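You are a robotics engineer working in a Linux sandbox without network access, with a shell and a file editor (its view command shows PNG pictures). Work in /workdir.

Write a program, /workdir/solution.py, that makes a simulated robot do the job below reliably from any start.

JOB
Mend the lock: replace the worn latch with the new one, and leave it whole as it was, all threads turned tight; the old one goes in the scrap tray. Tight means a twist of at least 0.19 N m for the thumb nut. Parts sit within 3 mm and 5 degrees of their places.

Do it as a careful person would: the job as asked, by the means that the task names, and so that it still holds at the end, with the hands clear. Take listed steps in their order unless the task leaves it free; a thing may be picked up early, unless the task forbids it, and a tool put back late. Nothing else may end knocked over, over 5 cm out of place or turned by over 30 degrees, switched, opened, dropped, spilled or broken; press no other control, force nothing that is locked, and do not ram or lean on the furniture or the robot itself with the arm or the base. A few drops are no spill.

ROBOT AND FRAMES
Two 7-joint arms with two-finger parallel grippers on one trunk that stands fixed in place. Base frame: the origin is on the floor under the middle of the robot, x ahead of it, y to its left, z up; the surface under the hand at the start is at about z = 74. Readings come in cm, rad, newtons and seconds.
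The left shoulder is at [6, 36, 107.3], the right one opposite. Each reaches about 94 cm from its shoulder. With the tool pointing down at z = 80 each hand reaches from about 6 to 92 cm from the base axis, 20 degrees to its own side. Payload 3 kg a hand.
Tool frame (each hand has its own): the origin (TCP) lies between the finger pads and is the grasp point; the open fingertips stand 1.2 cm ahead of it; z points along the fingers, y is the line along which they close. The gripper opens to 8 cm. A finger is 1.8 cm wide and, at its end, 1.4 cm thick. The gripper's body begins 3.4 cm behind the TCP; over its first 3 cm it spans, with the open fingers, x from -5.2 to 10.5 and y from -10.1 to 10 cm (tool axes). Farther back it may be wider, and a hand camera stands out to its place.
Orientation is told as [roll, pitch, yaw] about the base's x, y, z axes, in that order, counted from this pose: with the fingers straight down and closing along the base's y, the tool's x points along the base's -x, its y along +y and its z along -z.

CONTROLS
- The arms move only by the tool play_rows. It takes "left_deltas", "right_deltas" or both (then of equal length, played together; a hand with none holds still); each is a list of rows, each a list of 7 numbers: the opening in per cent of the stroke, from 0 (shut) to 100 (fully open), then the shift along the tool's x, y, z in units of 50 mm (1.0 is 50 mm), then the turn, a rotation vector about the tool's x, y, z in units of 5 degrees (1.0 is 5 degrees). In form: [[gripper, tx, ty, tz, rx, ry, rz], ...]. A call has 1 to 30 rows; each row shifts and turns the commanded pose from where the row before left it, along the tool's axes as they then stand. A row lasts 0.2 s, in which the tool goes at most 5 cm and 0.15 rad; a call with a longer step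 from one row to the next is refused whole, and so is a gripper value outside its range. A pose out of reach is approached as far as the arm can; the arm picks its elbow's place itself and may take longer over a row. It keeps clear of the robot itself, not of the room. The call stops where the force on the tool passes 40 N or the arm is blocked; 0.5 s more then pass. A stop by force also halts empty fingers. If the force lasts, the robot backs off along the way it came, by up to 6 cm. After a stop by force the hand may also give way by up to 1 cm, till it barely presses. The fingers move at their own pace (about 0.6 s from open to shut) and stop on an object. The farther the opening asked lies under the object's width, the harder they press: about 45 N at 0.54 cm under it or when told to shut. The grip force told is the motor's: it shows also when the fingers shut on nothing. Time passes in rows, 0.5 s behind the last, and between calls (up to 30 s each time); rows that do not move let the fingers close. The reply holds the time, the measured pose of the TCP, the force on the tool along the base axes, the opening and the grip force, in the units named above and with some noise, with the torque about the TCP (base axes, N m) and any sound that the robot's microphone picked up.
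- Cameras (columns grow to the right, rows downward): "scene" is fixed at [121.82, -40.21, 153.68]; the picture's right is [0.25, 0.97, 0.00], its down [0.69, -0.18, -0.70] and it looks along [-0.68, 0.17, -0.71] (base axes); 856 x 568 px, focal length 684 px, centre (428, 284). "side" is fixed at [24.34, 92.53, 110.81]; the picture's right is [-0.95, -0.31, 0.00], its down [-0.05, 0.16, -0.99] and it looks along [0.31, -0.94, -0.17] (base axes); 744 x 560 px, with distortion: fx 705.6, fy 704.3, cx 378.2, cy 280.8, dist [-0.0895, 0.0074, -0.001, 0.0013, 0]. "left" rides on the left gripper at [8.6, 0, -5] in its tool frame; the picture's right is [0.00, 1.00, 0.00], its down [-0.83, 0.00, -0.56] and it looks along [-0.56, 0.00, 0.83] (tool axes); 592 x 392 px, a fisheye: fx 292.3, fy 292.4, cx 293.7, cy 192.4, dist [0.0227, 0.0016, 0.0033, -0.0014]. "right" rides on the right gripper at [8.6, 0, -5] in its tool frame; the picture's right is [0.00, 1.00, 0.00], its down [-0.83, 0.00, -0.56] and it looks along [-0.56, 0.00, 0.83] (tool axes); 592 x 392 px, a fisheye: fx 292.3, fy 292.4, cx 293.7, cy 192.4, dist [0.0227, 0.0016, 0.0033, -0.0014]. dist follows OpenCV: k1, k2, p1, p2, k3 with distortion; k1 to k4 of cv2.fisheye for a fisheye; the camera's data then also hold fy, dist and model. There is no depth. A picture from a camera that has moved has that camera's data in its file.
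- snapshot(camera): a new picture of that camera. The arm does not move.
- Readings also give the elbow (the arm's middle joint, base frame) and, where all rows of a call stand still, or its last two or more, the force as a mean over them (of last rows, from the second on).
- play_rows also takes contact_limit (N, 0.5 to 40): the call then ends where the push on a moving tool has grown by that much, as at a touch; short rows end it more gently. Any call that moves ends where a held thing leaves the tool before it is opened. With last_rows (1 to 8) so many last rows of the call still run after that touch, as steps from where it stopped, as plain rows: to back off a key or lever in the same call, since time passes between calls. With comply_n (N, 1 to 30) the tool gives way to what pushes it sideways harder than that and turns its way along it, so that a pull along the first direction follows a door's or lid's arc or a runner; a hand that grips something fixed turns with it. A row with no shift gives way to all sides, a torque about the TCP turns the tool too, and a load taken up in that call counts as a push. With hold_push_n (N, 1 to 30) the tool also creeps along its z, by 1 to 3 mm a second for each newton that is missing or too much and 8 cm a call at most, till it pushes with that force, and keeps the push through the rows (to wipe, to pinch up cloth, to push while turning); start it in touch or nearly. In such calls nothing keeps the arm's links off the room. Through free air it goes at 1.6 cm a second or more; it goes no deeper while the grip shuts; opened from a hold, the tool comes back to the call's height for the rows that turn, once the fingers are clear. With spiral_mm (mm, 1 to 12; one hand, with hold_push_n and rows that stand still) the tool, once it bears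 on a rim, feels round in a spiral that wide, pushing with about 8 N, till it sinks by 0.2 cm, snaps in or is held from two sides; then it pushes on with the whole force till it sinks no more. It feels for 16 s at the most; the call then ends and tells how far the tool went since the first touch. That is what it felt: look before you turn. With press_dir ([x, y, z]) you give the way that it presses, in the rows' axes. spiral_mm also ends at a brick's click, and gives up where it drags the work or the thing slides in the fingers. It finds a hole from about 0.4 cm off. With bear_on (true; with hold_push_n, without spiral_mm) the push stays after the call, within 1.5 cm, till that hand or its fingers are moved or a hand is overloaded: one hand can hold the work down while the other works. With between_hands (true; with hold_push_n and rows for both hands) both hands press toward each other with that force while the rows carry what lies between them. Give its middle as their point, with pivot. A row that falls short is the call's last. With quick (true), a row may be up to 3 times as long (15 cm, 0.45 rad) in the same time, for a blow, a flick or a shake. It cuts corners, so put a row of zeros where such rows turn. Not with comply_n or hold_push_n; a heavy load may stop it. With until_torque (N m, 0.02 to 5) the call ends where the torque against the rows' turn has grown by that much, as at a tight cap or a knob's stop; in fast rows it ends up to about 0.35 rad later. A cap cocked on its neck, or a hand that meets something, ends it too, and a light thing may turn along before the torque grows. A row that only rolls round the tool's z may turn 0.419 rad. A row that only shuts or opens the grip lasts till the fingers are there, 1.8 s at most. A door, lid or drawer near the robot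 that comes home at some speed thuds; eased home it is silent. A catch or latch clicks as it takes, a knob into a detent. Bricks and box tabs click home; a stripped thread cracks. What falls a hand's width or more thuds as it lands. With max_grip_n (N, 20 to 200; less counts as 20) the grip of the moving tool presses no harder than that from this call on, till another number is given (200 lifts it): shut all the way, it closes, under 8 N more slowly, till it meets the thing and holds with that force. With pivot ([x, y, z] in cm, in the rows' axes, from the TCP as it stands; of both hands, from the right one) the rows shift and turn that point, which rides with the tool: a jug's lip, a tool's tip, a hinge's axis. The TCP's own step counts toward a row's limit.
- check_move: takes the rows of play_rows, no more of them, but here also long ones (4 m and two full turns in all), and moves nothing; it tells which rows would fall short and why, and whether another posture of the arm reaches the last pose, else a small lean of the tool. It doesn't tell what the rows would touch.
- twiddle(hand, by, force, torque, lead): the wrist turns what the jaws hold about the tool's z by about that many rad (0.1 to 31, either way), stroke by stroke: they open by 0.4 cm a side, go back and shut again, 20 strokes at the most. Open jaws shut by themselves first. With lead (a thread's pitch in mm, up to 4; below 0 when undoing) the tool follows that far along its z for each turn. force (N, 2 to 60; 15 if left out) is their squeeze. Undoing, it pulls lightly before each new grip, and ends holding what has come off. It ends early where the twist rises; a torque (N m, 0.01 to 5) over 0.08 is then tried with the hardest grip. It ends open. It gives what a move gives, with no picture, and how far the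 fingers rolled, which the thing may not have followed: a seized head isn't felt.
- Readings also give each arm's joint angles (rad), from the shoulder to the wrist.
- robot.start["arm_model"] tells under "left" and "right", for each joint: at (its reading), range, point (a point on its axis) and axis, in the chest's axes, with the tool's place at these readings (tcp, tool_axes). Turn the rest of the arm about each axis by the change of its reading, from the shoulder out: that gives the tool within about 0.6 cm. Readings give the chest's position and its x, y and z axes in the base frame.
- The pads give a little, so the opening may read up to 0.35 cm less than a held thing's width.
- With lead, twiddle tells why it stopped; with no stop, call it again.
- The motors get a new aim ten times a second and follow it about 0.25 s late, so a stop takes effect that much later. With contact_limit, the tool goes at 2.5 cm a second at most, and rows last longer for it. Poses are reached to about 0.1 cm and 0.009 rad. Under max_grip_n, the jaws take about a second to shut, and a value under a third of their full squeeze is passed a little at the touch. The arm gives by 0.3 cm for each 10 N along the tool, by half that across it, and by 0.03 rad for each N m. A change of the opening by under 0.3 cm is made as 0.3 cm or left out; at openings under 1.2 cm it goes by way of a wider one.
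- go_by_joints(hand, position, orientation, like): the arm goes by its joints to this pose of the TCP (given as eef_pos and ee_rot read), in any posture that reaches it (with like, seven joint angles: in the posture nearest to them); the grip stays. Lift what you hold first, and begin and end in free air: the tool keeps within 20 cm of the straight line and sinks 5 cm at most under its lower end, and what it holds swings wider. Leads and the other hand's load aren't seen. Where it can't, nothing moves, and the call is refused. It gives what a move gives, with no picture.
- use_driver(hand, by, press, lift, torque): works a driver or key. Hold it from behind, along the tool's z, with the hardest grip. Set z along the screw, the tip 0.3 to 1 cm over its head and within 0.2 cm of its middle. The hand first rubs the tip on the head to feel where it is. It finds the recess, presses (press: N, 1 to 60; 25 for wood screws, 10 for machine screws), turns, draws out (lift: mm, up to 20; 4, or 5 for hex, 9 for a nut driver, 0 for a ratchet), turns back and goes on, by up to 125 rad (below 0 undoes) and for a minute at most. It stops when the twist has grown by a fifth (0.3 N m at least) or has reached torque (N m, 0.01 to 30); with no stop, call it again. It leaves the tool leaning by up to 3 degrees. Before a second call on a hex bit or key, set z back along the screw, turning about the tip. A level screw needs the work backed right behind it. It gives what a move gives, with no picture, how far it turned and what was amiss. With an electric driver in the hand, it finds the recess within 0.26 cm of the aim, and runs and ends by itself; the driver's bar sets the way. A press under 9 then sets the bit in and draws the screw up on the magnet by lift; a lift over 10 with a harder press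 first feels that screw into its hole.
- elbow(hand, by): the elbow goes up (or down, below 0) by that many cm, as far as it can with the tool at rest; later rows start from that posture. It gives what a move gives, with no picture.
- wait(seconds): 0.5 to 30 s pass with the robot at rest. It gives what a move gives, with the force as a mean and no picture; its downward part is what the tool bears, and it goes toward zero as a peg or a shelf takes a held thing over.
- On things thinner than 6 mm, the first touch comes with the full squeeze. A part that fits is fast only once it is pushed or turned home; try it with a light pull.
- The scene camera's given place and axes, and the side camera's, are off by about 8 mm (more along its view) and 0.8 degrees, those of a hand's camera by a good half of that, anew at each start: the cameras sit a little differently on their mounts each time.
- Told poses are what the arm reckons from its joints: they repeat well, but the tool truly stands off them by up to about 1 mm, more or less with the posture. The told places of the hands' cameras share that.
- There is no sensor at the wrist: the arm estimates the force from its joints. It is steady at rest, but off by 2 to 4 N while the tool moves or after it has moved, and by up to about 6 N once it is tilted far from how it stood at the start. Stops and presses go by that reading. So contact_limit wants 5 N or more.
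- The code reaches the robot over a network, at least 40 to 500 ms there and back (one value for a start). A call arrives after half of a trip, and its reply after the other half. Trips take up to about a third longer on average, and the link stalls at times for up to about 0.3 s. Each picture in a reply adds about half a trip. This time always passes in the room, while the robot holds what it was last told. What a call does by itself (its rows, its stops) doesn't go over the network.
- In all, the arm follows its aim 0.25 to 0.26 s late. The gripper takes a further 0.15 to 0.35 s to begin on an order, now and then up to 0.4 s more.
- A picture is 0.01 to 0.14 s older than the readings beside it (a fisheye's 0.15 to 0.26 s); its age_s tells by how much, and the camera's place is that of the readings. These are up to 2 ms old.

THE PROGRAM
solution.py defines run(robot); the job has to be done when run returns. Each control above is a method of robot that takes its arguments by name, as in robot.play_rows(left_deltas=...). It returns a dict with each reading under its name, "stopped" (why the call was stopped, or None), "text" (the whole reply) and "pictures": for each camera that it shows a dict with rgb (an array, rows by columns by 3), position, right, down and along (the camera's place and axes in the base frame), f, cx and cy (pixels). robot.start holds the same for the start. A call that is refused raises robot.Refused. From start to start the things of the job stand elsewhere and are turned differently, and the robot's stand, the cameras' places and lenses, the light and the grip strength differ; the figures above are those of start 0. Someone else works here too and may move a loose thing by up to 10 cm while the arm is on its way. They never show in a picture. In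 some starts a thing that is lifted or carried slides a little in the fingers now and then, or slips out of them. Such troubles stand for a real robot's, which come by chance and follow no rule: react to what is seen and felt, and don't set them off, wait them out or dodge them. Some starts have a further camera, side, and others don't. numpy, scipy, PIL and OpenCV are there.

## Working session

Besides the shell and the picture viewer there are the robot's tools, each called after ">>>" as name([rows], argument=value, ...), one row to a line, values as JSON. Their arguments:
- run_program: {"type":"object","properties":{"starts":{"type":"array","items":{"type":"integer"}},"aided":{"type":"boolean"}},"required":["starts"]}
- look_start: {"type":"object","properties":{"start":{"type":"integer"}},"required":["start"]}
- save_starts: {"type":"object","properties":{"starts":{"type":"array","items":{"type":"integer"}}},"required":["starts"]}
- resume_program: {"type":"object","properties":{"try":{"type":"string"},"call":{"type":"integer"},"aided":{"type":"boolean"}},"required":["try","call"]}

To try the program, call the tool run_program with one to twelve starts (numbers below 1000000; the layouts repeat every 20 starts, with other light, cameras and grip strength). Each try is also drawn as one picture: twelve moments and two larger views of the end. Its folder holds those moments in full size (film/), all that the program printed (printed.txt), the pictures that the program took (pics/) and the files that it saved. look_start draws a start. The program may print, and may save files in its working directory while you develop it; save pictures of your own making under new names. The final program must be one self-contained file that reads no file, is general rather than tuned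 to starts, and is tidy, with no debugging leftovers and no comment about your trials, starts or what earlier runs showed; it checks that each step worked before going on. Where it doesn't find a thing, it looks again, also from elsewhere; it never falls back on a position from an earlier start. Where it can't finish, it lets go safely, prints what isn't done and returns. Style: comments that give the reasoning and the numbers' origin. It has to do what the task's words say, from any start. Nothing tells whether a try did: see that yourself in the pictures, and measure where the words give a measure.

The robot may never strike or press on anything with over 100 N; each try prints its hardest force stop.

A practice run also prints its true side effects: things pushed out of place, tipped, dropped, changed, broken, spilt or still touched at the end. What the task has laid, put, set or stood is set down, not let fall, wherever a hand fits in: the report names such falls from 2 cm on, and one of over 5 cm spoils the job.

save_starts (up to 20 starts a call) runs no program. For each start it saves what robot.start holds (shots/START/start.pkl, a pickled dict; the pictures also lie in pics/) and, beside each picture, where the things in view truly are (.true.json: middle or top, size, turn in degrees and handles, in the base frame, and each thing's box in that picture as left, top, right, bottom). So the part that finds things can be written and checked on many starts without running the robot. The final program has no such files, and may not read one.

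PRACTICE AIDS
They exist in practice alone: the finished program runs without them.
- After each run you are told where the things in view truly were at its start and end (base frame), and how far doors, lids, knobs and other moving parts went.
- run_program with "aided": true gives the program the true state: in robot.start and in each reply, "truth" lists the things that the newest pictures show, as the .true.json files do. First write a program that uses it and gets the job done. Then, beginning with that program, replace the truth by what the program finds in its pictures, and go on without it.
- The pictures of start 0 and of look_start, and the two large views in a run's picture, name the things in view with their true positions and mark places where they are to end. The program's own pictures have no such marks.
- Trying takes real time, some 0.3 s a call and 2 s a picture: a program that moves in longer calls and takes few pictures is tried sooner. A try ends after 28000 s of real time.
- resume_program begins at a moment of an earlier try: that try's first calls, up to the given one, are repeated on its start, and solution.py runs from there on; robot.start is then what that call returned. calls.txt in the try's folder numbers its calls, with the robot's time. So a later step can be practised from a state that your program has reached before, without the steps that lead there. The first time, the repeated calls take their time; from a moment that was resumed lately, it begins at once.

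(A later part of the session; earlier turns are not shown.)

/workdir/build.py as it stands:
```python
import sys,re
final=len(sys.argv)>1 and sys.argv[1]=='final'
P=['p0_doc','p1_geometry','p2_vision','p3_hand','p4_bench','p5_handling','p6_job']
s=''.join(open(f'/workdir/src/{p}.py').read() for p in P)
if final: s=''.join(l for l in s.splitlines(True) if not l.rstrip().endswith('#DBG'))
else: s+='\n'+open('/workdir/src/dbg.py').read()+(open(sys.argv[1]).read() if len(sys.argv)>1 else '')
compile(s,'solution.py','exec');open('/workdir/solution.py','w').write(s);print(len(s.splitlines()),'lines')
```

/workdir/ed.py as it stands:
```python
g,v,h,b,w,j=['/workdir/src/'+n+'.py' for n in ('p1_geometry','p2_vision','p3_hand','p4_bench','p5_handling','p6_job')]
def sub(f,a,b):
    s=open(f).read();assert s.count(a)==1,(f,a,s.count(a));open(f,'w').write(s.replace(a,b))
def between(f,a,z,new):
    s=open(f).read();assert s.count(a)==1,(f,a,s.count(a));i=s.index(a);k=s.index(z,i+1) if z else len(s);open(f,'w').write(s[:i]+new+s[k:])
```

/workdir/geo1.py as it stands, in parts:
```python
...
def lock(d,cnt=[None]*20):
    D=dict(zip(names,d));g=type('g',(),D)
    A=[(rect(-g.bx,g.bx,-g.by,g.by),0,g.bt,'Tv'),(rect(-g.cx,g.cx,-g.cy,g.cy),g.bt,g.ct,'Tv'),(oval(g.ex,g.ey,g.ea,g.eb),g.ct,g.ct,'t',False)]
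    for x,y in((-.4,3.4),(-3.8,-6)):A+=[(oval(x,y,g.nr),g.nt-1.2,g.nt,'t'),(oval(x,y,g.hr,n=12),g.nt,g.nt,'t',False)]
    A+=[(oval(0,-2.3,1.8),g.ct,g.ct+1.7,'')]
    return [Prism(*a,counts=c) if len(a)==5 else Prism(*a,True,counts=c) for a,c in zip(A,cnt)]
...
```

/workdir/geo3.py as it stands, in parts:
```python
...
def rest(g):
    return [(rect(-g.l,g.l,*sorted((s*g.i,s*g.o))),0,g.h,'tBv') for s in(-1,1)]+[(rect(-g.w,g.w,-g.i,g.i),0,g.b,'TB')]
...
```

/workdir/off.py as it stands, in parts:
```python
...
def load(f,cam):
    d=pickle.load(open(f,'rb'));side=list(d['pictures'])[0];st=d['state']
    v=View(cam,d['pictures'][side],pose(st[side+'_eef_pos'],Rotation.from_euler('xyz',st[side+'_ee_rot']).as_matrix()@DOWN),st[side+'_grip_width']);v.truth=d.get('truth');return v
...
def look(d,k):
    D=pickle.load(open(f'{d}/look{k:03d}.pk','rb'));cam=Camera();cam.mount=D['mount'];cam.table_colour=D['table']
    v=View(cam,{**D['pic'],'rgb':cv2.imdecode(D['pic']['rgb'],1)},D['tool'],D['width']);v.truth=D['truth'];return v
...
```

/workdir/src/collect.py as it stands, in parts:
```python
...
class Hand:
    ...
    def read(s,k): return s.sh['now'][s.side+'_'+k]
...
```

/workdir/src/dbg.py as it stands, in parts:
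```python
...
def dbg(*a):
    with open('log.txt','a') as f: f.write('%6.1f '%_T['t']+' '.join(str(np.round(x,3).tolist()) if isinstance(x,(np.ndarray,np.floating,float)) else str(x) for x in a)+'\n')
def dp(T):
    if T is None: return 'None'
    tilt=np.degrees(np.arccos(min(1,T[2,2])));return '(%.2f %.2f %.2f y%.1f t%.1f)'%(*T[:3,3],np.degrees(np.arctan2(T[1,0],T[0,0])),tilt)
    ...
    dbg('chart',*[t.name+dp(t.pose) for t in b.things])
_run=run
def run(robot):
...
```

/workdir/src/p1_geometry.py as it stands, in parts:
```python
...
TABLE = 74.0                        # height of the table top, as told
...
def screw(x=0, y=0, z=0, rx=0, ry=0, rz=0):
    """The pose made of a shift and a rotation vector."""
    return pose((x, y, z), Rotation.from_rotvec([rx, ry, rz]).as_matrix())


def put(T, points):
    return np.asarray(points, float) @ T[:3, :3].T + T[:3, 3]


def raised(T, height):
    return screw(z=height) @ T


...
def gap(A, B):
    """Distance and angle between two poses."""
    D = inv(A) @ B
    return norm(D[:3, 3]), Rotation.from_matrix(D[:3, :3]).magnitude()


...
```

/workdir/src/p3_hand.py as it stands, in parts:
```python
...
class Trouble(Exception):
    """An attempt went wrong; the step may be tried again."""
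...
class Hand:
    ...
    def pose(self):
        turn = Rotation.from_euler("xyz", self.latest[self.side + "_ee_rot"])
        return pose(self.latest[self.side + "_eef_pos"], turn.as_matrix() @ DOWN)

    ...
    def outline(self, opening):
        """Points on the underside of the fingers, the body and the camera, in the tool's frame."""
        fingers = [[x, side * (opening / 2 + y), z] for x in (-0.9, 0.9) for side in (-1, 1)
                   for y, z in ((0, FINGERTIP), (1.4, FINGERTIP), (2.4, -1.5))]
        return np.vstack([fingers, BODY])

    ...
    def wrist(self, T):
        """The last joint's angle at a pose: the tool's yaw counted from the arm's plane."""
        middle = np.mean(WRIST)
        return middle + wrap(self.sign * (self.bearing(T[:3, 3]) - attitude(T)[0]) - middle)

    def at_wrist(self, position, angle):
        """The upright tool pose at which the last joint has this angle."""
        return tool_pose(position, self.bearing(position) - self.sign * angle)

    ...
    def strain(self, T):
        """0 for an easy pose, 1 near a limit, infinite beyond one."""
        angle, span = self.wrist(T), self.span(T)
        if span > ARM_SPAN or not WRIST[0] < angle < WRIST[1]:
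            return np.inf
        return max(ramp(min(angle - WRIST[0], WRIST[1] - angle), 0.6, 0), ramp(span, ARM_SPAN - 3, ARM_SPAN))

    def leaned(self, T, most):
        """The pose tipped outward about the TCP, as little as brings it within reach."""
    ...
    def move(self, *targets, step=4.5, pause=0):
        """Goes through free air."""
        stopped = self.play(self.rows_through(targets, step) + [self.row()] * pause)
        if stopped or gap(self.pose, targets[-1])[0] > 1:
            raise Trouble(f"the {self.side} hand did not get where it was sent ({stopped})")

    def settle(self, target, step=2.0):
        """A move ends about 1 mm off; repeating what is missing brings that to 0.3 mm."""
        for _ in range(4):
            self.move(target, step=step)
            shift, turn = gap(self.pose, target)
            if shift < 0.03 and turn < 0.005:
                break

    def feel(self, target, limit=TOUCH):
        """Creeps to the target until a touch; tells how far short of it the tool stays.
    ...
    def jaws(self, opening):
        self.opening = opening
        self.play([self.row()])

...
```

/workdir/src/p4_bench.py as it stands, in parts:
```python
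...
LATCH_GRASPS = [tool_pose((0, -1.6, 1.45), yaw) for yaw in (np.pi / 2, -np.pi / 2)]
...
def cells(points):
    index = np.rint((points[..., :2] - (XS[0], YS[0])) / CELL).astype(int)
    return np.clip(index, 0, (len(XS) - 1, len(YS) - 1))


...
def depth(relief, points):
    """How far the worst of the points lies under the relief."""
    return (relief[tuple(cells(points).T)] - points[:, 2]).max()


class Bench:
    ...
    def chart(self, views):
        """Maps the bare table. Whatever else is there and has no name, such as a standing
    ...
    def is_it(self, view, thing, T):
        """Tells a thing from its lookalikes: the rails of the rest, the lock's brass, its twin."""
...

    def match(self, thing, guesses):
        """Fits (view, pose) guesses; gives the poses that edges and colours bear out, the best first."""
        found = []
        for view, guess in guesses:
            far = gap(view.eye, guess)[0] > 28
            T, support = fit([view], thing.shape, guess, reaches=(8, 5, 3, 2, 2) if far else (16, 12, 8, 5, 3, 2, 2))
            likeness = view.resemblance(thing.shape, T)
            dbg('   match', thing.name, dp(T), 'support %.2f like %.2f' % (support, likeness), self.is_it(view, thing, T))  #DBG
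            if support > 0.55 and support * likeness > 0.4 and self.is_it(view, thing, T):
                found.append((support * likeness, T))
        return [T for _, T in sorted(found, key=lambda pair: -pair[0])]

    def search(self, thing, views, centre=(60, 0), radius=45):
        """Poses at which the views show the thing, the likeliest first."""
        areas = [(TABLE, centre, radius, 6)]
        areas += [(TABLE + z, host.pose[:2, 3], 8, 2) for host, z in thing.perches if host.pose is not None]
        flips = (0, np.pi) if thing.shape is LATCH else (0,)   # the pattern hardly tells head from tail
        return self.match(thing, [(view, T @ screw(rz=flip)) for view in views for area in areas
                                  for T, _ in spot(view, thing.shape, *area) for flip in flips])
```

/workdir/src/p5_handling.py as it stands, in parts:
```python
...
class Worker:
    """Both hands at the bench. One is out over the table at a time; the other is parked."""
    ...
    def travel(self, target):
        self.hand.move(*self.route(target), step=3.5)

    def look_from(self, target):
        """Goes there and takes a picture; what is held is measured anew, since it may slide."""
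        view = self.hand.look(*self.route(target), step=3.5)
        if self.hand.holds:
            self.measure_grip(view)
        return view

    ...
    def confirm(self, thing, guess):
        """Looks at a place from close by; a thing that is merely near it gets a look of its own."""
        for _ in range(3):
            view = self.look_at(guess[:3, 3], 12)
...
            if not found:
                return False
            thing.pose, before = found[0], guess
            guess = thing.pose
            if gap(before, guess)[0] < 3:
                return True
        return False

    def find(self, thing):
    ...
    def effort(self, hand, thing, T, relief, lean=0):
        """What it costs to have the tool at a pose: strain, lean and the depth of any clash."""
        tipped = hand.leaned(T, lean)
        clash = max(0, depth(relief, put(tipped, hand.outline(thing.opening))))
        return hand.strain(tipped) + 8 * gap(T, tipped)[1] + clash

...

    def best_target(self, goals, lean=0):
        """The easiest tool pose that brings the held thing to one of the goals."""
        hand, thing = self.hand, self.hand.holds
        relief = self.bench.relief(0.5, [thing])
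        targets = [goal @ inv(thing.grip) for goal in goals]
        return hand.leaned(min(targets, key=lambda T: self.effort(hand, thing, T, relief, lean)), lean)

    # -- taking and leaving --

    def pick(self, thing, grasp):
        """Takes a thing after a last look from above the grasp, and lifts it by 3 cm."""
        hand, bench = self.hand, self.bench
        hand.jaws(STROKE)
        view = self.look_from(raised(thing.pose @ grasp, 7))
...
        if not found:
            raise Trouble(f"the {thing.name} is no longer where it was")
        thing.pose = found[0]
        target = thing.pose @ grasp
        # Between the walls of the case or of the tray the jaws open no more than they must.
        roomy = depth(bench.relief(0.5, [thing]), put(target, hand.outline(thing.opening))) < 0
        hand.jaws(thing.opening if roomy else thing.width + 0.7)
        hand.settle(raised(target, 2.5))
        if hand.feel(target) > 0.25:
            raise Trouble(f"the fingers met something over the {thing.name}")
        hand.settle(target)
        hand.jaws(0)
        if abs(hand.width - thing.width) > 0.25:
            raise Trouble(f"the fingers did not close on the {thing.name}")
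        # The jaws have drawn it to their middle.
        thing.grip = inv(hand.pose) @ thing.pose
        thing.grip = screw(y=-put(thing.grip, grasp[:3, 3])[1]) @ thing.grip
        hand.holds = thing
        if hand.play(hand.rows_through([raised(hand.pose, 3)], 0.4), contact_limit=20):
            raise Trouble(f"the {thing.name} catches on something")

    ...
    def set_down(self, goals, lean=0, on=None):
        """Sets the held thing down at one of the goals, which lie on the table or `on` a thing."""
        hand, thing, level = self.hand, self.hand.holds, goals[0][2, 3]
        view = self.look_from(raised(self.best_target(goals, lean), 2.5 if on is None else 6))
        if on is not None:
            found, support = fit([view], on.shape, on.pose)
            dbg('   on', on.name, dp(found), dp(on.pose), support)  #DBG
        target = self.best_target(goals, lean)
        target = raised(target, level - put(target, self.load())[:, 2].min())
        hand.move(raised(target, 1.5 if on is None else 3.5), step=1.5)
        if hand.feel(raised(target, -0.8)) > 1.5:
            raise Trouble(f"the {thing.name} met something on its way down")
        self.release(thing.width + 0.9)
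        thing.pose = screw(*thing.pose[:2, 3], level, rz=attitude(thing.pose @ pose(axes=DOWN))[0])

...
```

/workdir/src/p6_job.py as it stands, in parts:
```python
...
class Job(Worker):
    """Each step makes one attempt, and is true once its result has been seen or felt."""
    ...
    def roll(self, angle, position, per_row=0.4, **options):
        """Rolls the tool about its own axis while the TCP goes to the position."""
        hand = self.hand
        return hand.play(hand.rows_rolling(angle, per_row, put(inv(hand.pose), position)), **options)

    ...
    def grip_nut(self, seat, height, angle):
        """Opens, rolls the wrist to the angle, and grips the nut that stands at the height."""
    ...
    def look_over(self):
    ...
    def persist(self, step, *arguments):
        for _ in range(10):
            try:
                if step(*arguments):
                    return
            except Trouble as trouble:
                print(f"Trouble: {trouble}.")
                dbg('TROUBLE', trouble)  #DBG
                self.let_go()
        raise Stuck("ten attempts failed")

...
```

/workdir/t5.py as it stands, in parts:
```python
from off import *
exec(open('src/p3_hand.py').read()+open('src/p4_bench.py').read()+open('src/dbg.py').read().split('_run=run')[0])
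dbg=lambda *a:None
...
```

View /workdir/v/a.png

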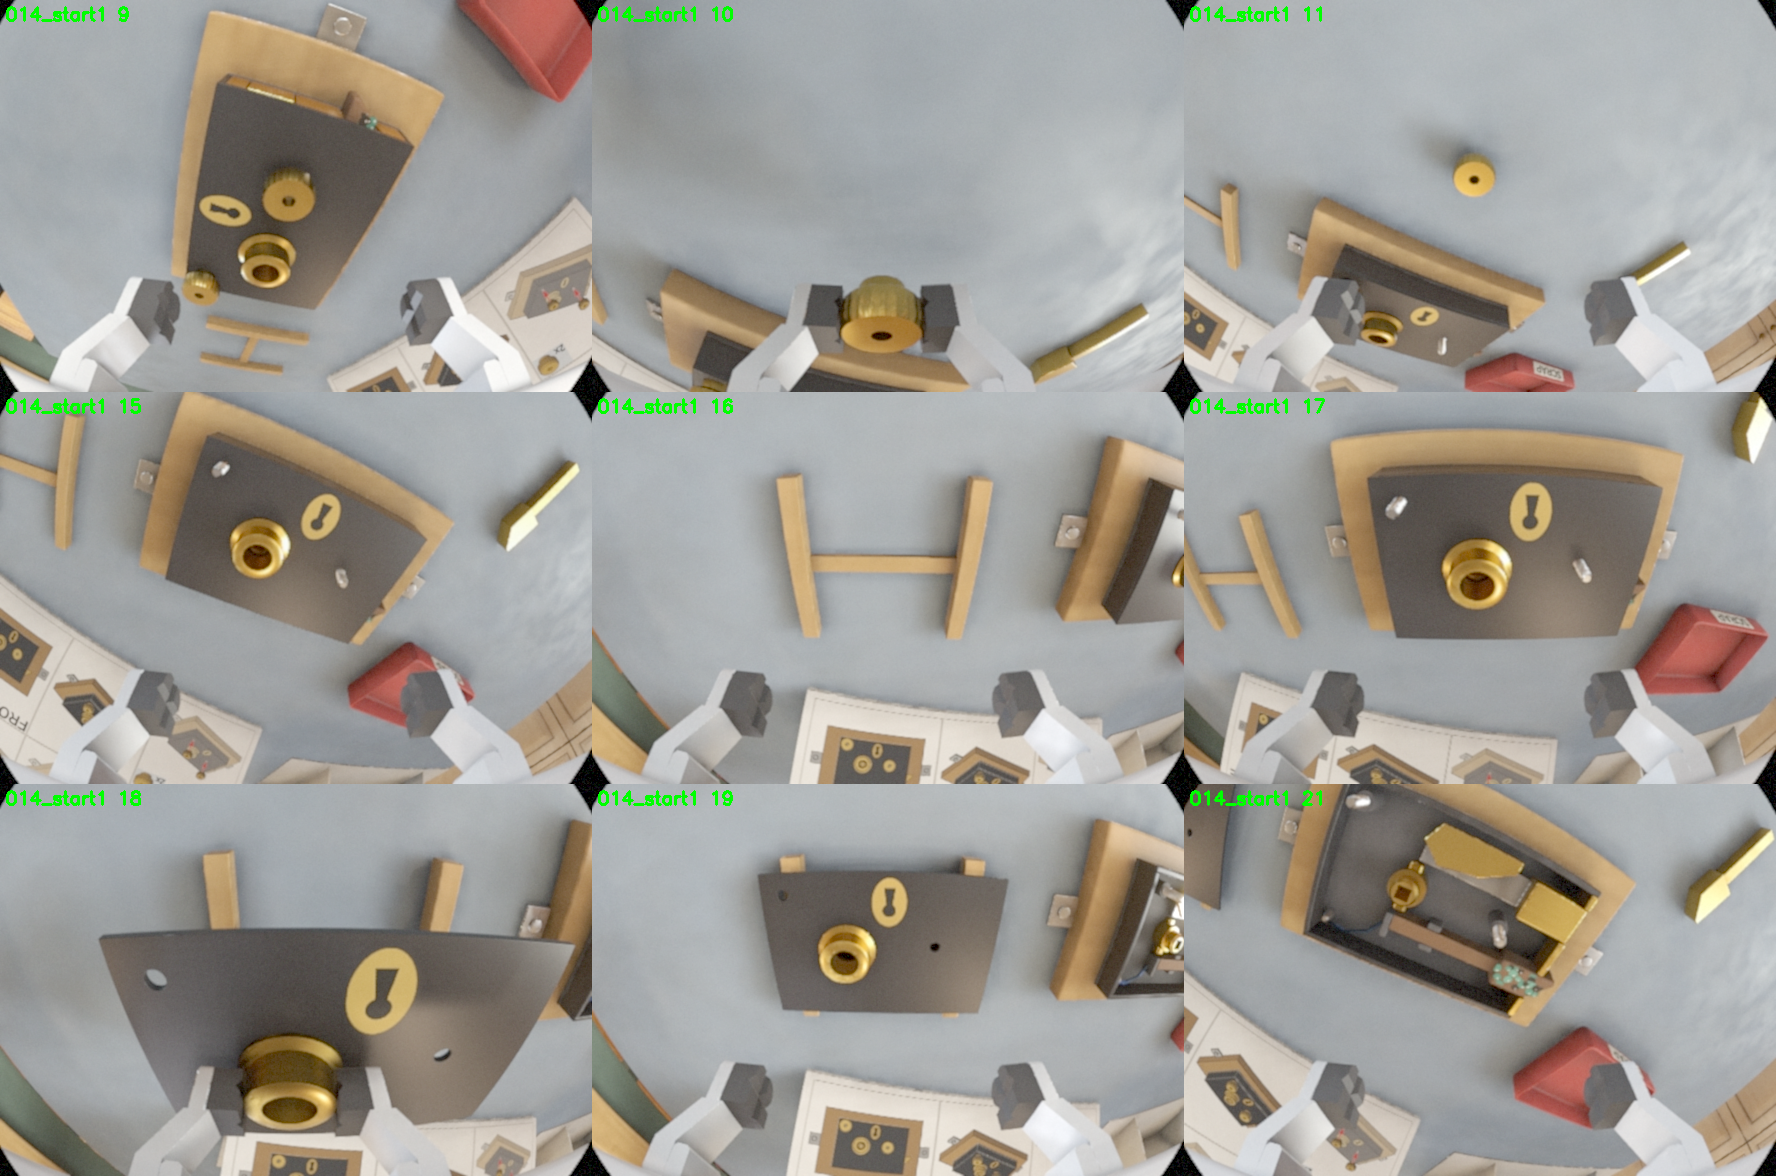

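```bash
cd /workdir && sed -n '/chart/,$p' runs/014_start1/log.txt | grep -v '^ *[0-9.]*   #' | head -32 | cut -c1-170; sed -n '/STEP take the first/,+12p' runs/014_start1/log.txt | cut -c1-200
```

```text
  15.2 chart lock(58.41 -11.01 74.01 y0.0 t0.0) cover rest(61.50 -35.55 74.00 y0.3 t0.0) scrap tray(70.22 11.35 74.01 y168.0 t0.0) coverNone thumb nutNone thumb nutNone w
  45.1 calibrated right (58.99 -11.06 74.03 y-0.1 t0.0) 0.867 [0.083, 0.196, 0.512, -0.0, 0.007, 0.0]
  45.1 STEP take the first thumb nut off
  50.5    lock_in (58.99 -11.05 74.03 y-0.0 t0.0) 0.828
 187.5    grip thumb nut (43.95 -13.07 76.47 y30.9 t0.5) change [0.04 0.00 -0.06 | 0.0 0.1 -0.0] support [0.91]
 199.9    match thumb nut (44.10 -13.00 74.00 y31.7 t0.0) support 0.90 like 1.00 True
 199.9 STEP take the second thumb nut off
 205.0    lock_in (58.97 -11.03 74.03 y-0.1 t0.0) 0.945
 357.2    grip thumb nut (38.03 -18.98 76.45 y27.9 t0.7) change [0.01 0.01 0.00 | 0.0 0.9 -0.0] support [0.93]
 370.2    match thumb nut (40.99 -22.00 74.00 y21.8 t0.0) support 0.78 like 1.00 True
 370.2 STEP take the cover off
 374.0    match cover (58.97 -11.10 78.02 y-0.1 t0.0) support 0.90 like 0.91 True
 378.1    match cover rest (61.94 -35.52 74.03 y-0.2 t0.0) support 0.91 like 1.00 True
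 378.1 plan cover (58.97 -11.10 78.02 y-0.1 t0.0) cost 0.0 0.0 right 0.0 stop None
 383.1    match cover (58.98 -11.06 78.02 y-0.1 t0.1) support 0.88 like 0.92 True
 403.4    grip cover (61.94 -35.48 81.21 y-0.0 t0.4) change [0.03 -0.01 -0.02 | 0.2 0.2 -0.1] support [0.9]
 403.4    on cover rest (61.90 -35.53 74.05 y-0.1 t0.0) (61.94 -35.52 74.03 y-0.2 t0.0) 0.841
 417.9    match cover (62.03 -35.51 75.21 y-0.4 t0.0) support 0.95 like 0.93 True
 417.9 STEP put the worn latch in the scrap tray
 423.4    match scrap tray (70.71 11.17 74.02 y167.5 t0.0) support 0.60 like 1.00 True
 427.4    match worn latch (61.18 -7.98 76.22 y-0.2 t0.0) support 0.74 like 0.29 True
 427.4    match worn latch (60.49 -20.75 74.00 y-90.0 t0.0) support 0.34 like 0.71 False
 427.4    match worn latch (60.86 -20.76 74.00 y89.9 t0.0) support 0.33 like 0.80 False
 427.4    match worn latch (64.14 -4.03 74.00 y-20.6 t0.0) support 0.28 like 0.54 False
 427.4    match worn latch (64.13 -4.37 74.00 y154.0 t0.0) support 0.20 like 0.42 False
 427.4    match worn latch (62.24 -8.69 74.00 y0.4 t0.0) support 0.49 like 0.52 False
 427.4    match worn latch (62.46 -9.39 74.00 y-179.7 t0.0) support 0.38 like 0.53 False
 427.4    match worn latch (61.05 -1.06 74.00 y95.9 t0.0) support 0.28 like 0.35 False
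 427.4    match worn latch (61.28 -1.44 74.00 y-90.5 t0.0) support 0.33 like 0.26 False
 427.4    match worn latch (57.42 -1.23 74.00 y-94.6 t0.0) support 0.35 like 0.36 False
 427.4    match worn latch (56.86 -1.45 74.00 y90.3 t0.0) support 0.35 like 0.45 False
 427.4    match worn latch (52.75 -6.05 74.00 y-4.0 t0.0) support 0.26 like 0.53 False
  45.1 STEP take the first thumb nut off
  50.5   #21 r 18  [58.63, -7.59, 86.8] [0.002, 0.004, -1.258] F [0.6, 0.2, 0.2] tz 0.03 w 8.01 0.0 j 0.536 2.005  
  50.5   #22 LOOK 9 new l[45.8, 7.0, 74.8] y253.0 t0 lock [59.0, -11.0, 79.0] y0.0 t0 thumb[58.6, -7.6, 79.2] y0.0 t0 thumb[55.2, -17.0, 79.2] y0.0 t0 worn [61.2, -7.8, 77.0] y0.0 t0 scrap[70.8, 11.3,
  50.5    lock_in (58.99 -11.05 74.03 y-0.0 t0.0) 0.828
  52.1   #23 r 1  [58.63, -7.59, 86.81] [0.002, 0.004, -1.258] F [0.5, 0.3, 0.0] tz 0.03 w 4.0 0.1 j 0.536 2.005  
  53.4   #24 r 3  [58.63, -7.73, 82.29] [-0.001, -0.004, -1.258] F [0.6, 0.4, 0.6] tz 0.0 w 4.0 0.1 j 0.307 1.944  
  54.5   #25 r 1  [58.52, -7.65, 82.33] [0.004, -0.002, -1.259] F [0.3, 0.5, 1.4] tz 0.04 w 4.0 0.0 j 0.307 1.946  
  55.5   #26 r 1  [58.6, -7.76, 82.22] [0.002, 0.007, -1.25] F [0.4, 0.6, -1.0] tz 0.03 w 4.0 0.1 j 0.314 1.927  
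  56.3   #27 r 1  [58.62, -7.67, 82.33] [-0.002, -0.004, -1.259] F [-0.1, -0.4, -0.5] tz 0.01 w 4.0 0.1 j 0.305 1.946  
  59.7   #28 r 13 {'contact_limit': 6} [58.63, -7.64, 79.73] [-0.004, -0.002, -1.259] F [0.1, 1.1, 0.2] tz 0.04 w 4.0 0.1 j 0.185 1.887  
  61.1   #29 r 1  [58.62, -7.63, 79.72] [-0.004, -0.002, -1.259] F [-0.2, 1.2, 0.3] tz 0.05 w 3.61 0.1 j 0.185 1.887  
  62.0   #30 r 1  [58.55, -7.72, 79.73] [0.003, 0.001, -1.25] F [0.8, 0.1, -0.7] tz -0.04 w 3.61 0.2 j 0.187 1.876  
  62.9   #31 r 1  [58.55, -7.72, 79.86] [0.003, 0.002, -1.258] F [0.7, 0.7, -1.1] tz -0.02 w 3.61 0.1 j 0.187 1.885  
```

```bash
cd /workdir && python3 - <<'E'
from ed import *
sub(b,"    def match(self, thing, guesses):","    def match(self, thing, guesses, least=0.4):")
sub(b,"support * likeness > 0.4 and","support * likeness > least and")
sub(b,'''    def search(self, thing, views''','''    def recognise(self, thing, view, expected):
        """The thing's exact pose, if it is about where expected. That takes less proof than a
        find elsewhere: inside the lock, brass all round spoils any pattern."""
        return next((T for T in self.match(thing, [(view, expected)], 0.12) if gap(T, expected)[0] < 1.5), None)

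    def search(self, thing, views''')
sub(w,'''            found = self.bench.match(thing, [(view, guess)]) or self.bench.search(thing, [view], guess[:2, 3], 13)
            if not found:
                return False
            thing.pose, before = found[0], guess
            guess = thing.pose
            if gap(before, guess)[0] < 3:
                return True
        return False
''','''            found = self.bench.recognise(thing, view, guess)
            if found is None:
                found = next(iter(self.bench.search(thing, [view], guess[:2, 3], 13)), None)
            if found is None:
                return False
            if gap(found, guess)[0] < 3:
                thing.pose = found
                return True
            guess = found
        return False
''')
sub(w,'''        found = bench.match(thing, [(view, thing.pose)])
        if not found:
            raise Trouble(f"the {thing.name} is no longer where it was")
        thing.pose = found[0]
        target = thing.pose @ grasp
''','''        found = bench.recognise(thing, view, thing.pose)
        if found is None:
            raise Trouble(f"the {thing.name} is no longer where it was")
        thing.pose, target = found, found @ grasp
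''')
between(w,'    def best_target(','    # -- taking and leaving','''    def best_goal(self, goals, lean):
        """The goal to which the hand brings what it holds most easily."""
        hand, thing = self.hand, self.hand.holds
        relief = self.bench.relief(0.5, [thing])
        return min(goals, key=lambda goal: self.effort(hand, thing, goal @ inv(thing.grip), relief, lean))

''')
sub(w,'''        hand, thing, level = self.hand, self.hand.holds, goals[0][2, 3]
        view = self.look_from(raised(self.best_target(goals, lean), 2.5 if on is None else 6))
''','''        hand, thing, goal = self.hand, self.hand.holds, self.best_goal(goals, lean)
        level = goal[2, 3]
        view = self.look_from(raised(hand.leaned(goal @ inv(thing.grip), lean), 2.5 if on is None else 6))
''')
sub(w,"        target = self.best_target(goals, lean)\n","        target = hand.leaned(goal @ inv(thing.grip), lean)\n")
sub(b,"            dbg('   match', thing.name, dp(T), 'support %.2f like %.2f' % (support, likeness), self.is_it(view, thing, T))  #DBG","            if least < 0.3 or support > 0.5 and support * likeness > 0.33: dbg('   match' if least < 0.3 else '   cand', thing.name, dp(T), 'support %.2f like %.2f' % (support, likeness), self.is_it(view, thing, T))  #DBG")
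sub(j,"for _ in range(10):","for _ in range(6):")
E
cat > lg.sh <<'E'
#!/bin/bash
# short view of a run's log: lg.sh runs/NNN_startS [pattern]
sed -n '/chart/,$p' $1/log.txt | grep -v '^ *[0-9.]*   #' | grep -v 'cand.*False' | grep -E "${2:-.}" | cut -c1-${3:-170}
E
python3 build.py
```

```text
1324 lines
```

>>> run_program(starts=[1,0,14], aided=true)

```text
start 1: the program ran to its end; ended at 535 s after 313 calls; force stops 0; side effects: none; picture: runs/015_start1/film.png
truly, at the start (base frame, cm): new latch middle [45.8, 7.0, 74.8], turned 163.0 degrees; lock cover middle [59.0, -11.0, 79.0], turned -90.0 degrees; thumb nut middle [58.6, -7.6, 79.2], turned -90.0 degrees; thumb nut middle [55.2, -17.0, 79.2], turned -90.0 degrees; worn latch middle [61.2, -7.8, 77.0], turned -90.0 degrees; lock scrap top [70.8, 11.3, 74.4], turned -102.0 degrees; scrap tray middle [70.8, 11.3, 75.5], turned -102.0 degrees; cover rest middle [62.0, -35.5, 74.6], turned -90.0 degrees; leaflet middle [90.9, -25.2, 87.3], turned -106.0 degrees
truly, at the end (base frame, cm): new latch middle [45.8, 7.0, 74.8], turned 163.0 degrees; lock cover middle [62.0, -35.5, 76.2], turned -90.0 degrees; thumb nut middle [44.1, -12.9, 74.9], turned -115.0 degrees; thumb nut middle [41.1, -18.9, 74.9], turned -120.0 degrees; worn latch middle [61.2, -7.8, 77.0], turned -90.0 degrees; lock scrap top [70.8, 11.3, 74.4], turned -102.0 degrees; oat flaker middle [56.0, -87.2, 101.8], turned 0.0 degrees; cover rest middle [62.0, -35.5, 74.6], turned -90.0 degrees
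Trouble: the worn latch is no longer where it was.
Trouble: the worn latch is no longer where it was.
Trouble: the worn latch is no longer where it was.
Trouble: the worn latch is no longer where it was.
Trouble: the worn latch is no longer where it was.
Trouble: the worn latch is no longer where it was.
Stopped: ten attempts failed. Not done: put the worn latch in the scrap tray; fit the new latch; put the cover on; screw the first thumb nut on; screw the second thumb nut on.

start 0: the program ran to its end; ended at 426 s after 266 calls; force stops 0; side effects: lock latch worn is still touched; picture: runs/015_start0/film.png
truly, at the start (base frame, cm): new latch middle [52.2, -5.3, 74.8], turned 44.0 degrees; lock cover middle [64.0, -21.0, 79.0], turned -90.0 degrees; thumb nut middle [63.6, -17.6, 79.2], turned -90.0 degrees; thumb nut middle [60.2, -27.0, 79.2], turned -90.0 degrees; worn latch middle [66.2, -17.8, 77.0], turned -90.0 degrees; lock scrap top [86.0, -8.7, 74.4], turned -100.0 degrees; cover rest middle [67.0, -45.5, 74.6], turned -90.0 degrees; leaflet middle [88.0, -41.2, 87.3], turned -95.0 degrees
truly, at the end (base frame, cm): new latch middle [52.2, -5.3, 74.8], turned 44.0 degrees; lock cover middle [67.0, -45.5, 76.2], turned -90.0 degrees; thumb nut middle [50.0, -16.0, 74.9], turned -113.0 degrees; thumb nut middle [47.1, -28.0, 74.9], turned -125.0 degrees; worn latch middle [85.3, -8.6, 81.6], turned -99.0 degrees; lock scrap top [86.0, -8.7, 74.4], turned -100.0 degrees; scrap tray middle [86.0, -8.7, 75.5], turned -100.0 degrees; leaflet middle [88.0, -41.2, 87.3], turned -95.0 degrees; leaflet middle [111.1, 17.5, 87.3], turned 90.0 degrees; red mailer tuck flap middle [121.8, -21.0, 74.1], turned to -0.0 degrees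 (shut 90.0, open 0.0); cover rest middle [67.0, -45.5, 74.6], turned -90.0 degrees
truly, parts that move: red mailer tuck flap turns from 90 (shut) to 0 (open) degrees: -0 at the start, -0 to -0 on the way, -0 at the end
^^^^^^^^^^^^^^^^^^^^^^^
  File "solution.py", line 995, in set_down
    view = self.look_from(raised(hand.leaned(goal @ inv(thing.grip), lean), 2.5 if on is None else 6))
  File "solution.py", line 779, in look_from
    view = self.hand.look(*self.route(target), step=3.5)
  File "solution.py", line 605, in look
    dbg_look(self, reply)  #DBG
    ~~~~~~~~^^^^^^^^^^^^^
  File "solution.py", line 1314, in dbg_look
    dbg('  #%d'%_T['n'],'LOOK',k,*['%s%s y%s t%s'%(t['name'][:5],t['centre'],t['yaw']+90,t.get('tilt')) for t in reply.get('truth') or [] if 'centre' in t and t['name']!='leaflet'])
                                                                             ~^^^^^^^
KeyError: 'yaw'

start 14: the program ran to its end; ended at 1074 s after 720 calls; force stops 0; side effects: none; picture: runs/015_start14/film.png
truly, at the start (base frame, cm): new latch middle [46.4, 5.9, 74.8], turned -18.0 degrees; lock cover middle [69.0, -11.0, 79.0], turned -90.0 degrees; thumb nut middle [68.6, -7.6, 79.2], turned -90.0 degrees; thumb nut middle [65.2, -17.0, 79.2], turned -90.0 degrees; worn latch middle [71.2, -7.8, 77.0], turned -90.0 degrees; lock scrap top [75.5, 23.5, 74.4], turned 121.0 degrees; cover rest middle [72.0, -35.5, 74.6], turned -90.0 degrees; scrap tray middle [75.5, 23.5, 75.5], turned 121.0 degrees; leaflet middle [90.8, -26.0, 87.3], turned -87.0 degrees
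truly, at the end (base frame, cm): new latch middle [71.2, -7.8, 77.0], turned -90.0 degrees; lock cover middle [69.1, -11.0, 79.0], turned -90.0 degrees; thumb nut middle [68.6, -7.6, 79.2], turned 55.0 degrees; thumb nut middle [65.2, -17.0, 79.2], turned 36.0 degrees; worn latch middle [75.0, 23.2, 75.2], turned 122.0 degrees; lock scrap top [75.5, 23.5, 74.4], turned 121.0 degrees; oat flaker middle [66.0, -87.2, 101.8], turned 0.0 degrees
The lock is mended.
```

```bash
cd /workdir && sed -i "s/if 'centre' in t and t\['name'\]!='leaflet'/if 'centre' in t and 'yaw' in t and any(n in t['name'] for n in ('latch','nut','cover','tray'))/" src/dbg.py && ./lg.sh runs/015_start14 | grep -v tighten | cut -c1-140; ./lg.sh runs/015_start14 tighten | awk '{printf "%s/%s/%s ",$3,$4,$5}'; echo; ./lg.sh runs/015_start1 'worn' | head -5;  ./lg.sh runs/015_start0 'worn|tray' | head; grep LOOK runs/015_start1/log.txt | sed -n 23p | cut -c1-30
```

```text
  14.8 chart lock(68.56 -12.25 74.00 y-0.2 t0.0) cover rest(71.88 -34.99 74.00 y-0.4 t0.0) scrap tray(75.00 22.04 74.00 y29.6 t0.0) coverNon
  44.0 calibrated right (69.02 -11.01 73.99 y-0.1 t0.1) 0.919 [0.196, 0.145, -0.799, -0.004, -0.004, 0.001]
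  44.0 STEP take the first thumb nut off
  49.2    lock_in (69.02 -11.02 73.99 y-0.1 t0.1) 0.959
 201.4    grip thumb nut (55.95 -4.00 76.56 y32.8 t2.0) change [0.03 -0.00 -0.00 | -0.0 1.9 0.0] support [1.0]
 212.5    match thumb nut (56.13 -3.99 74.00 y33.2 t0.0) support 0.88 like 1.00 True
 212.5 STEP take the second thumb nut off
 217.4    lock_in (69.01 -11.00 73.99 y-0.1 t0.1) 0.959
 345.1    grip thumb nut (55.81 -19.08 76.43 y18.8 t0.6) change [0.03 0.00 0.04 | -0.0 0.5 0.0] support [1.0]
 356.6    match thumb nut (56.14 -18.94 74.00 y19.2 t0.0) support 0.88 like 1.00 True
 356.6 STEP take the cover off
 359.7    match cover (69.02 -11.01 77.99 y-0.2 t0.1) support 0.96 like 0.79 True
 363.5    match cover rest (72.01 -35.49 74.02 y-0.1 t0.0) support 0.95 like 1.00 True
 363.5 plan cover (69.02 -11.01 77.99 y-0.2 t0.1) cost 0.0 0.0 right 0.0 stop None
 368.1    match cover (69.02 -10.99 77.99 y-0.2 t0.1) support 0.96 like 0.94 True
 386.6    grip cover (71.91 -35.60 81.18 y-0.1 t0.1) change [0.04 -0.01 -0.06 | 0.1 0.0 -0.0] support [0.92]
 386.6    on cover rest (71.96 -35.52 74.03 y-0.0 t0.0) (72.01 -35.49 74.02 y-0.1 t0.0) 0.972
 400.2    match cover (72.05 -35.46 75.19 y0.1 t0.0) support 0.98 like 0.92 True
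 400.2 STEP put the worn latch in the scrap tray
 405.8    match scrap tray (75.28 22.40 74.00 y30.8 t0.0) support 0.41 like 0.51 True
 405.8    cand scrap tray (75.60 23.47 74.00 y31.4 t0.0) support 0.94 like 0.72 True
 409.5    match worn latch (71.25 -7.91 76.18 y-0.0 t0.1) support 0.82 like 0.33 True
 409.5 plan worn latch (71.25 -7.91 76.18 y-0.0 t0.1) cost 28.374 inf right 1.571 stop (65.00 11.00 74.00 y-90.0 t0.0)
 416.7    match worn latch (71.23 -7.83 76.18 y-0.0 t0.1) support 0.86 like 0.20 True
 437.0    grip worn latch (65.06 11.02 76.66 y-90.3 t0.2) change [-0.04 0.01 -0.08 | -0.0 -0.2 0.1] support [1.0]
 449.2    match worn latch (65.03 11.00 74.00 y-90.0 t0.0) support 0.80 like 0.41 True
 449.2 plan worn latch (65.03 11.00 74.00 y-90.0 t0.0) cost 2.915 2.915 left 1.571 stop None
 481.5 calibrated left (69.03 -10.99 73.98 y0.2 t0.1) 0.864 [0.639, 0.11, -0.199, -0.008, 0.014, -0.003]
 486.7    match worn latch (65.04 11.07 73.99 y-89.7 t0.0) support 0.91 like 0.48 True
 502.8    grip worn latch (75.06 23.00 80.55 y-149.3 t0.4) change [-0.05 0.03 -0.08 | 0.1 0.4 0.5] support [0.63, 0.63, 0.4, 0.46, 0.24]
 502.8    on scrap tray (75.59 23.65 73.97 y31.0 t0.0) (75.60 23.47 74.00 y31.4 t0.0) 0.972
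 516.9    match scrap tray (75.68 23.59 74.00 y31.8 t0.0) support 0.60 like 1.00 True
 519.1    match worn latch (74.96 23.26 74.40 y-147.9 t0.0) support 0.83 like 0.26 True
 519.1 STEP fit the new latch
 530.1    match new latch (46.40 5.97 74.00 y72.0 t0.0) support 0.97 like 1.00 True
 530.1 plan new latch (46.40 5.97 74.00 y72.0 t0.0) cost 22.962 22.962 right 1.571 stop None
 535.9    match new latch (46.38 5.89 73.99 y71.9 t0.0) support 0.83 like 1.00 True
 557.6    grip new latch (71.15 -7.59 79.44 y0.4 t1.0) change [-0.12 -0.01 0.03 | -0.0 -1.3 -0.1] support [0.83]
 557.6    lock_in (69.00 -11.03 73.98 y-0.0 t0.1) 0.942
 565.7 insert new latch [0.0, 0.1, 0.0] height 0.043
 575.8    match new latch (71.20 -7.89 76.23 y0.1 t0.5) support 0.89 like 0.79 True
 575.8 STEP put the cover on
 579.8    match cover (72.04 -35.47 75.19 y-0.0 t0.0) support 0.99 like 0.93 True
 579.8 plan cover (72.04 -35.47 75.19 y-0.0 t0.0) cost 0.0 0.0 right 0.0 stop None
 583.0    match cover (72.04 -35.48 75.22 y0.0 t0.1) support 0.94 like 0.91 True
 601.9    grip cover (69.02 -11.07 80.95 y-0.2 t0.3) change [0.02 -0.01 -0.02 | 0.3 0.1 0.2] support [0.91]
 601.9    lock_in (69.04 -11.01 73.99 y-0.0 t0.1) 0.989
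 609.4 insert cover [0.0, 0.0, 0.0] height 0.065
 615.5    match cover (69.04 -11.04 78.05 y-0.2 t0.1) support 0.94 like 0.88 True
 615.5 STEP screw the first thumb nut on
 618.7    match thumb nut (56.11 -4.00 74.00 y33.5 t0.0) support 0.86 like 1.00 True
 618.7 plan thumb nut (56.11 -4.00 74.00 y33.5 t0.0) cost 0.0 0.0 right 0.0 stop None
 621.9    match thumb nut (56.09 -3.95 74.00 y34.1 t0.0) support 0.86 like 0.99 True
 641.7    grip thumb nut (68.62 -7.67 80.82 y137.5 t0.7) change [0.03 -0.00 -0.00 | 0.0 1.0 -0.0] support [0.93]
 641.7    lock_in (69.01 -11.03 73.98 y0.0 t0.1) 0.838
 648.1 nut contact 0.642
 845.5 nut height 0.012
 845.5 STEP screw the second thumb nut on
 848.8    match thumb nut (56.13 -18.92 74.00 y19.4 t0.0) support 0.90 like 1.00 True
 848.8 plan thumb nut (56.13 -18.92 74.00 y19.4 t0.0) cost 0.0 0.0 right 0.0 stop None
 851.9    match thumb nut (56.15 -18.91 74.00 y19.9 t0.0) support 0.92 like 1.00 True
 874.7    grip thumb nut (65.25 -17.00 80.85 y-153.8 t1.3) change [0.01 0.01 -0.02 | 0.0 1.1 -0.0] support [0.95]
 874.7    lock_in (69.07 -11.03 73.98 y-0.0 t0.1) 0.826
 881.1 nut contact 0.645
1069.8 nut height -0.012
1.187/3.737/0 1.561/2.349/0 2.154/3.722/0 2.747/3.731/0 3.341/3.728/0 3.933/3.721/0 4.526/3.728/0 5.121/3.735/0 5.6/3.014/0 5.79/1.19/0 5.981/1.198/0 6.082/0.635/0 6.114/0.206/0 6.15/0.223/0 6.209/0.375/0 6.213/0.021/1 6.215/0.016/2 1.607/5.047/0 2.167/3.522/0 2.972/5.056/0 3.776/5.054/0 4.58/5.049/0 5.385/5.058/0 5.599/1.347/0 5.792/1.207/0 5.981/1.191/0 6.031/0.312/0 6.061/0.19/0 6.107/0.29/0 6.118/0.07/1 6.191/0.455/0 6.204/0.087/1 6.209/0.031/2 
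  15.2 chart lock(58.43 -11.00 74.01 y-0.0 t0.0) cover rest(61.46 -35.55 74.00 y0.2 t0.0) scrap tray(70.23 11.36 74.01 y168.0 t0.0) coverNone thumb nutNone thumb nutNone 
 402.0 STEP put the worn latch in the scrap tray
 411.3    match worn latch (61.17 -8.01 76.22 y-0.1 t0.0) support 0.81 like 0.29 True
 411.3 plan worn latch (61.17 -8.01 76.22 y-0.1 t0.0) cost 6.046 6.046 left -1.571 stop None
 448.0    match worn latch (61.22 -7.98 76.22 y-0.3 t0.0) support 0.76 like 0.15 True
  13.4 chart lock(62.91 -21.27 73.98 y-0.9 t0.0) cover rest(65.30 -45.89 74.00 y-1.2 t0.0) scrap tray(85.74 -8.92 74.01 y169.6 t0.0) coverNone thumb nutNone thumb nutNone
 390.8 STEP put the worn latch in the scrap tray
 396.3    match scrap tray (85.96 -8.82 74.02 y170.3 t0.0) support 0.96 like 0.90 True
 399.4    match worn latch (66.27 -17.87 76.19 y0.0 t0.1) support 0.81 like 0.29 True
 399.4 plan worn latch (66.27 -17.87 76.19 y0.0 t0.1) cost 32.881 32.881 right 1.571 stop None
 404.4    match worn latch (66.24 -17.85 76.20 y-0.2 t0.1) support 0.79 like 0.22 True
  File "solution.py", line 1213, in scrap_worn_latch
    self.set_down(goals, lean=0.3, on=bench.tray)
 422.8   #248 LOOK 22 new l[45
```

View /workdir/runs/015_start14/film.png

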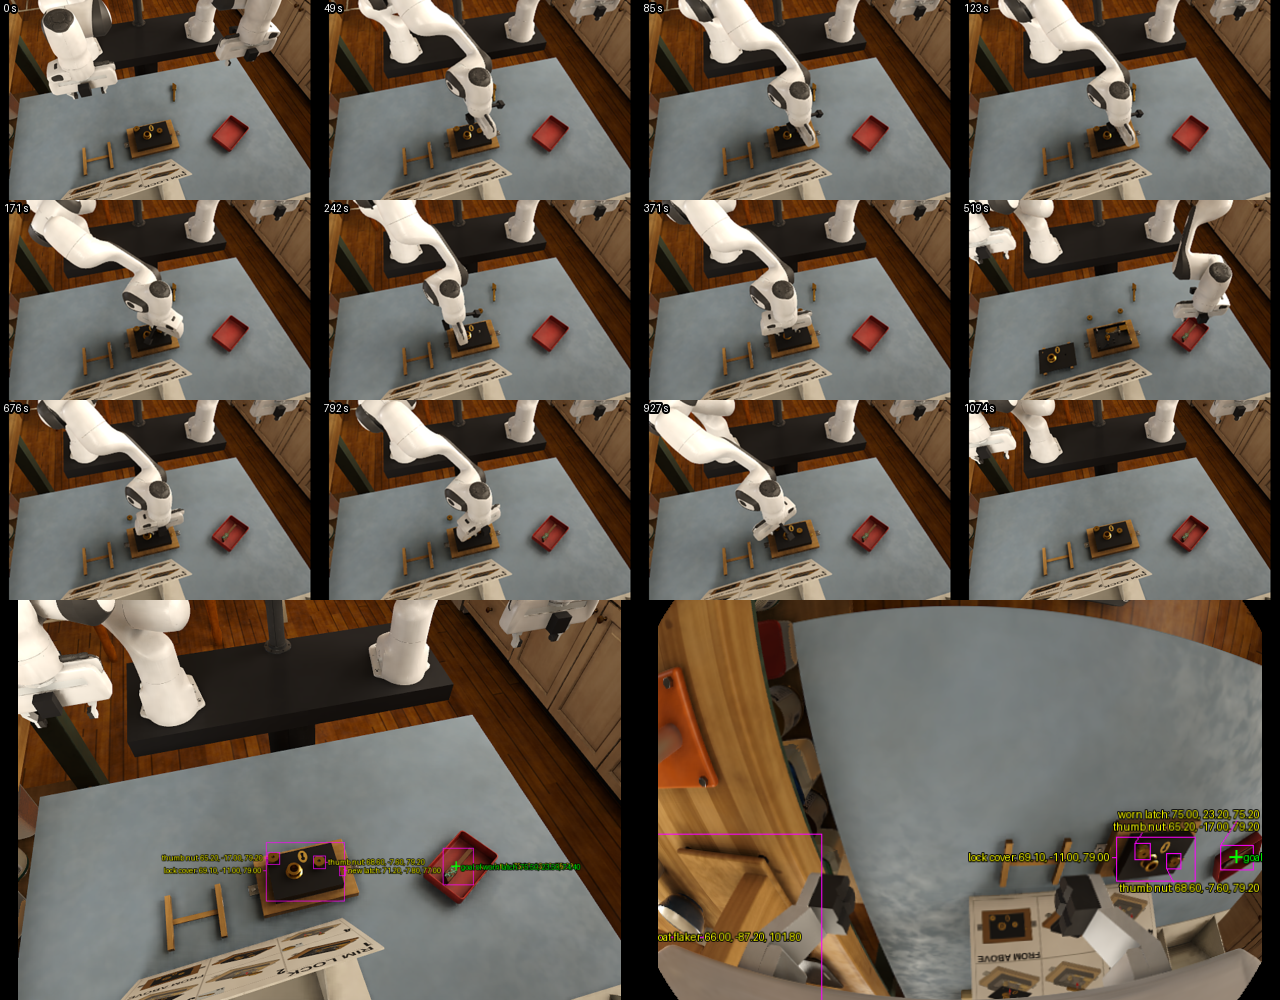

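```bash
cd /workdir && cat > x_torque.py <<'E'

def run(robot):
    J=Job(robot);J.look_over();h=J.right
    def yaw(k):
        T=[t for t in robot.snapshot(camera='right')['truth'] if 'nut' in t['name']]
        return min(T,key=lambda t:norm(np.array(t['centre'][:2])-J.bench.nuts[k].pose[:2,3]))['yaw']
    for k in (0,1):
        seat=J.bench.nuts[k].pose;over=h.at_wrist(seat[:3,3]+(0,0,1.45),-.6)
        J.travel(raised(over,5));h.jaws(4);h.settle(raised(over,2.5));h.feel(over);o=[]
        if k:
            J.grip_nut(seat,0,.6);J.roll(-1.2,h.pose[:3,3],.1);o.append('undo %d'%yaw(k))
        for tq in (.3,.3,.3,.36,.36,.42,.42,.42,.42,.5,5,5):
            J.grip_nut(seat,0,-.6);t0=h.latest['right_ft_torque'][2]
            s=J.roll(.8,h.pose[:3,3],.04,until_torque=tq)
            o.append('%s:%.2f/%d/%.2f'%(tq,h.wrist(h.pose)+.6,yaw(k),h.latest['right_ft_torque'][2]-t0))
            if 'crack' in h.latest['text']:o.append('CRACK')
        print('F',h.latest['right_gripper_force'],*o)
        h.jaws(4);h.move(raised(h.pose,5))
E
python3 build.py x_torque.py
cat > t6.py <<'E'
from off import *
exec(open('src/p3_hand.py').read()+open('src/p4_bench.py').read()+open('src/p5_handling.py').read()+open('src/dbg.py').read().split('_run=run')[0])
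dbg=print
class R: start=pickle.load(open('shots/0/start.pkl','rb'))
W=Worker(R);b=W.bench;V=[look('runs/015_start0',k) for k in range(4)]
b.lock.pose=screw(64,-21,74);b.tray.pose=screw(86,-8.7,74,rz=np.radians(170));b.rest.pose=screw(67,-45.5,74)
b.chart(V);rel=b.relief(.5);h=W.right
im=np.dstack([b.bare*120,np.clip((rel-TABLE)*40,0,255)*(b.unknown==0),b.unknown*8]).astype(np.uint8)
for flip in (0,np.pi):
  for yaw in (0,.25,-.25):
    T=b.tray.pose@screw(0,0,.4,rz=yaw+flip)@LATCH_GRASPS[0];T2=h.leaned(T,.3)
    print(flip,yaw,round(h.wrist(T),2),h.strain(T2),gap(T,T2)[1],depth(rel,put(T2,h.outline(2.6))))
    if yaw==.25:
        for p in cells(put(T2,h.outline(2.6))): im[p[0],p[1]]=(255,255,255) if flip else (0,255,255)
cv2.imwrite('v/a.png',cv2.resize(im[::-1,::-1][:140,80:260],None,fx=5,fy=5,interpolation=cv2.INTER_NEAREST))
E
python3 t6.py
```

```text
1342 lines
0 0 2.09 inf 0.3 3.1783631864770143
0 0.25 1.84 inf 0.3000000000000001 3.193728234851122
0 -0.25 -3.95 inf 0.3000000000000001 3.1128207490250333
3.141592653589793 0 -1.08 inf 0.3 26.490904343360825
3.141592653589793 0.25 -1.34 inf 0.30000000000000004 26.554956367894377
3.141592653589793 -0.25 -0.83 inf 0.30000000000000004 26.536512571184616
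```

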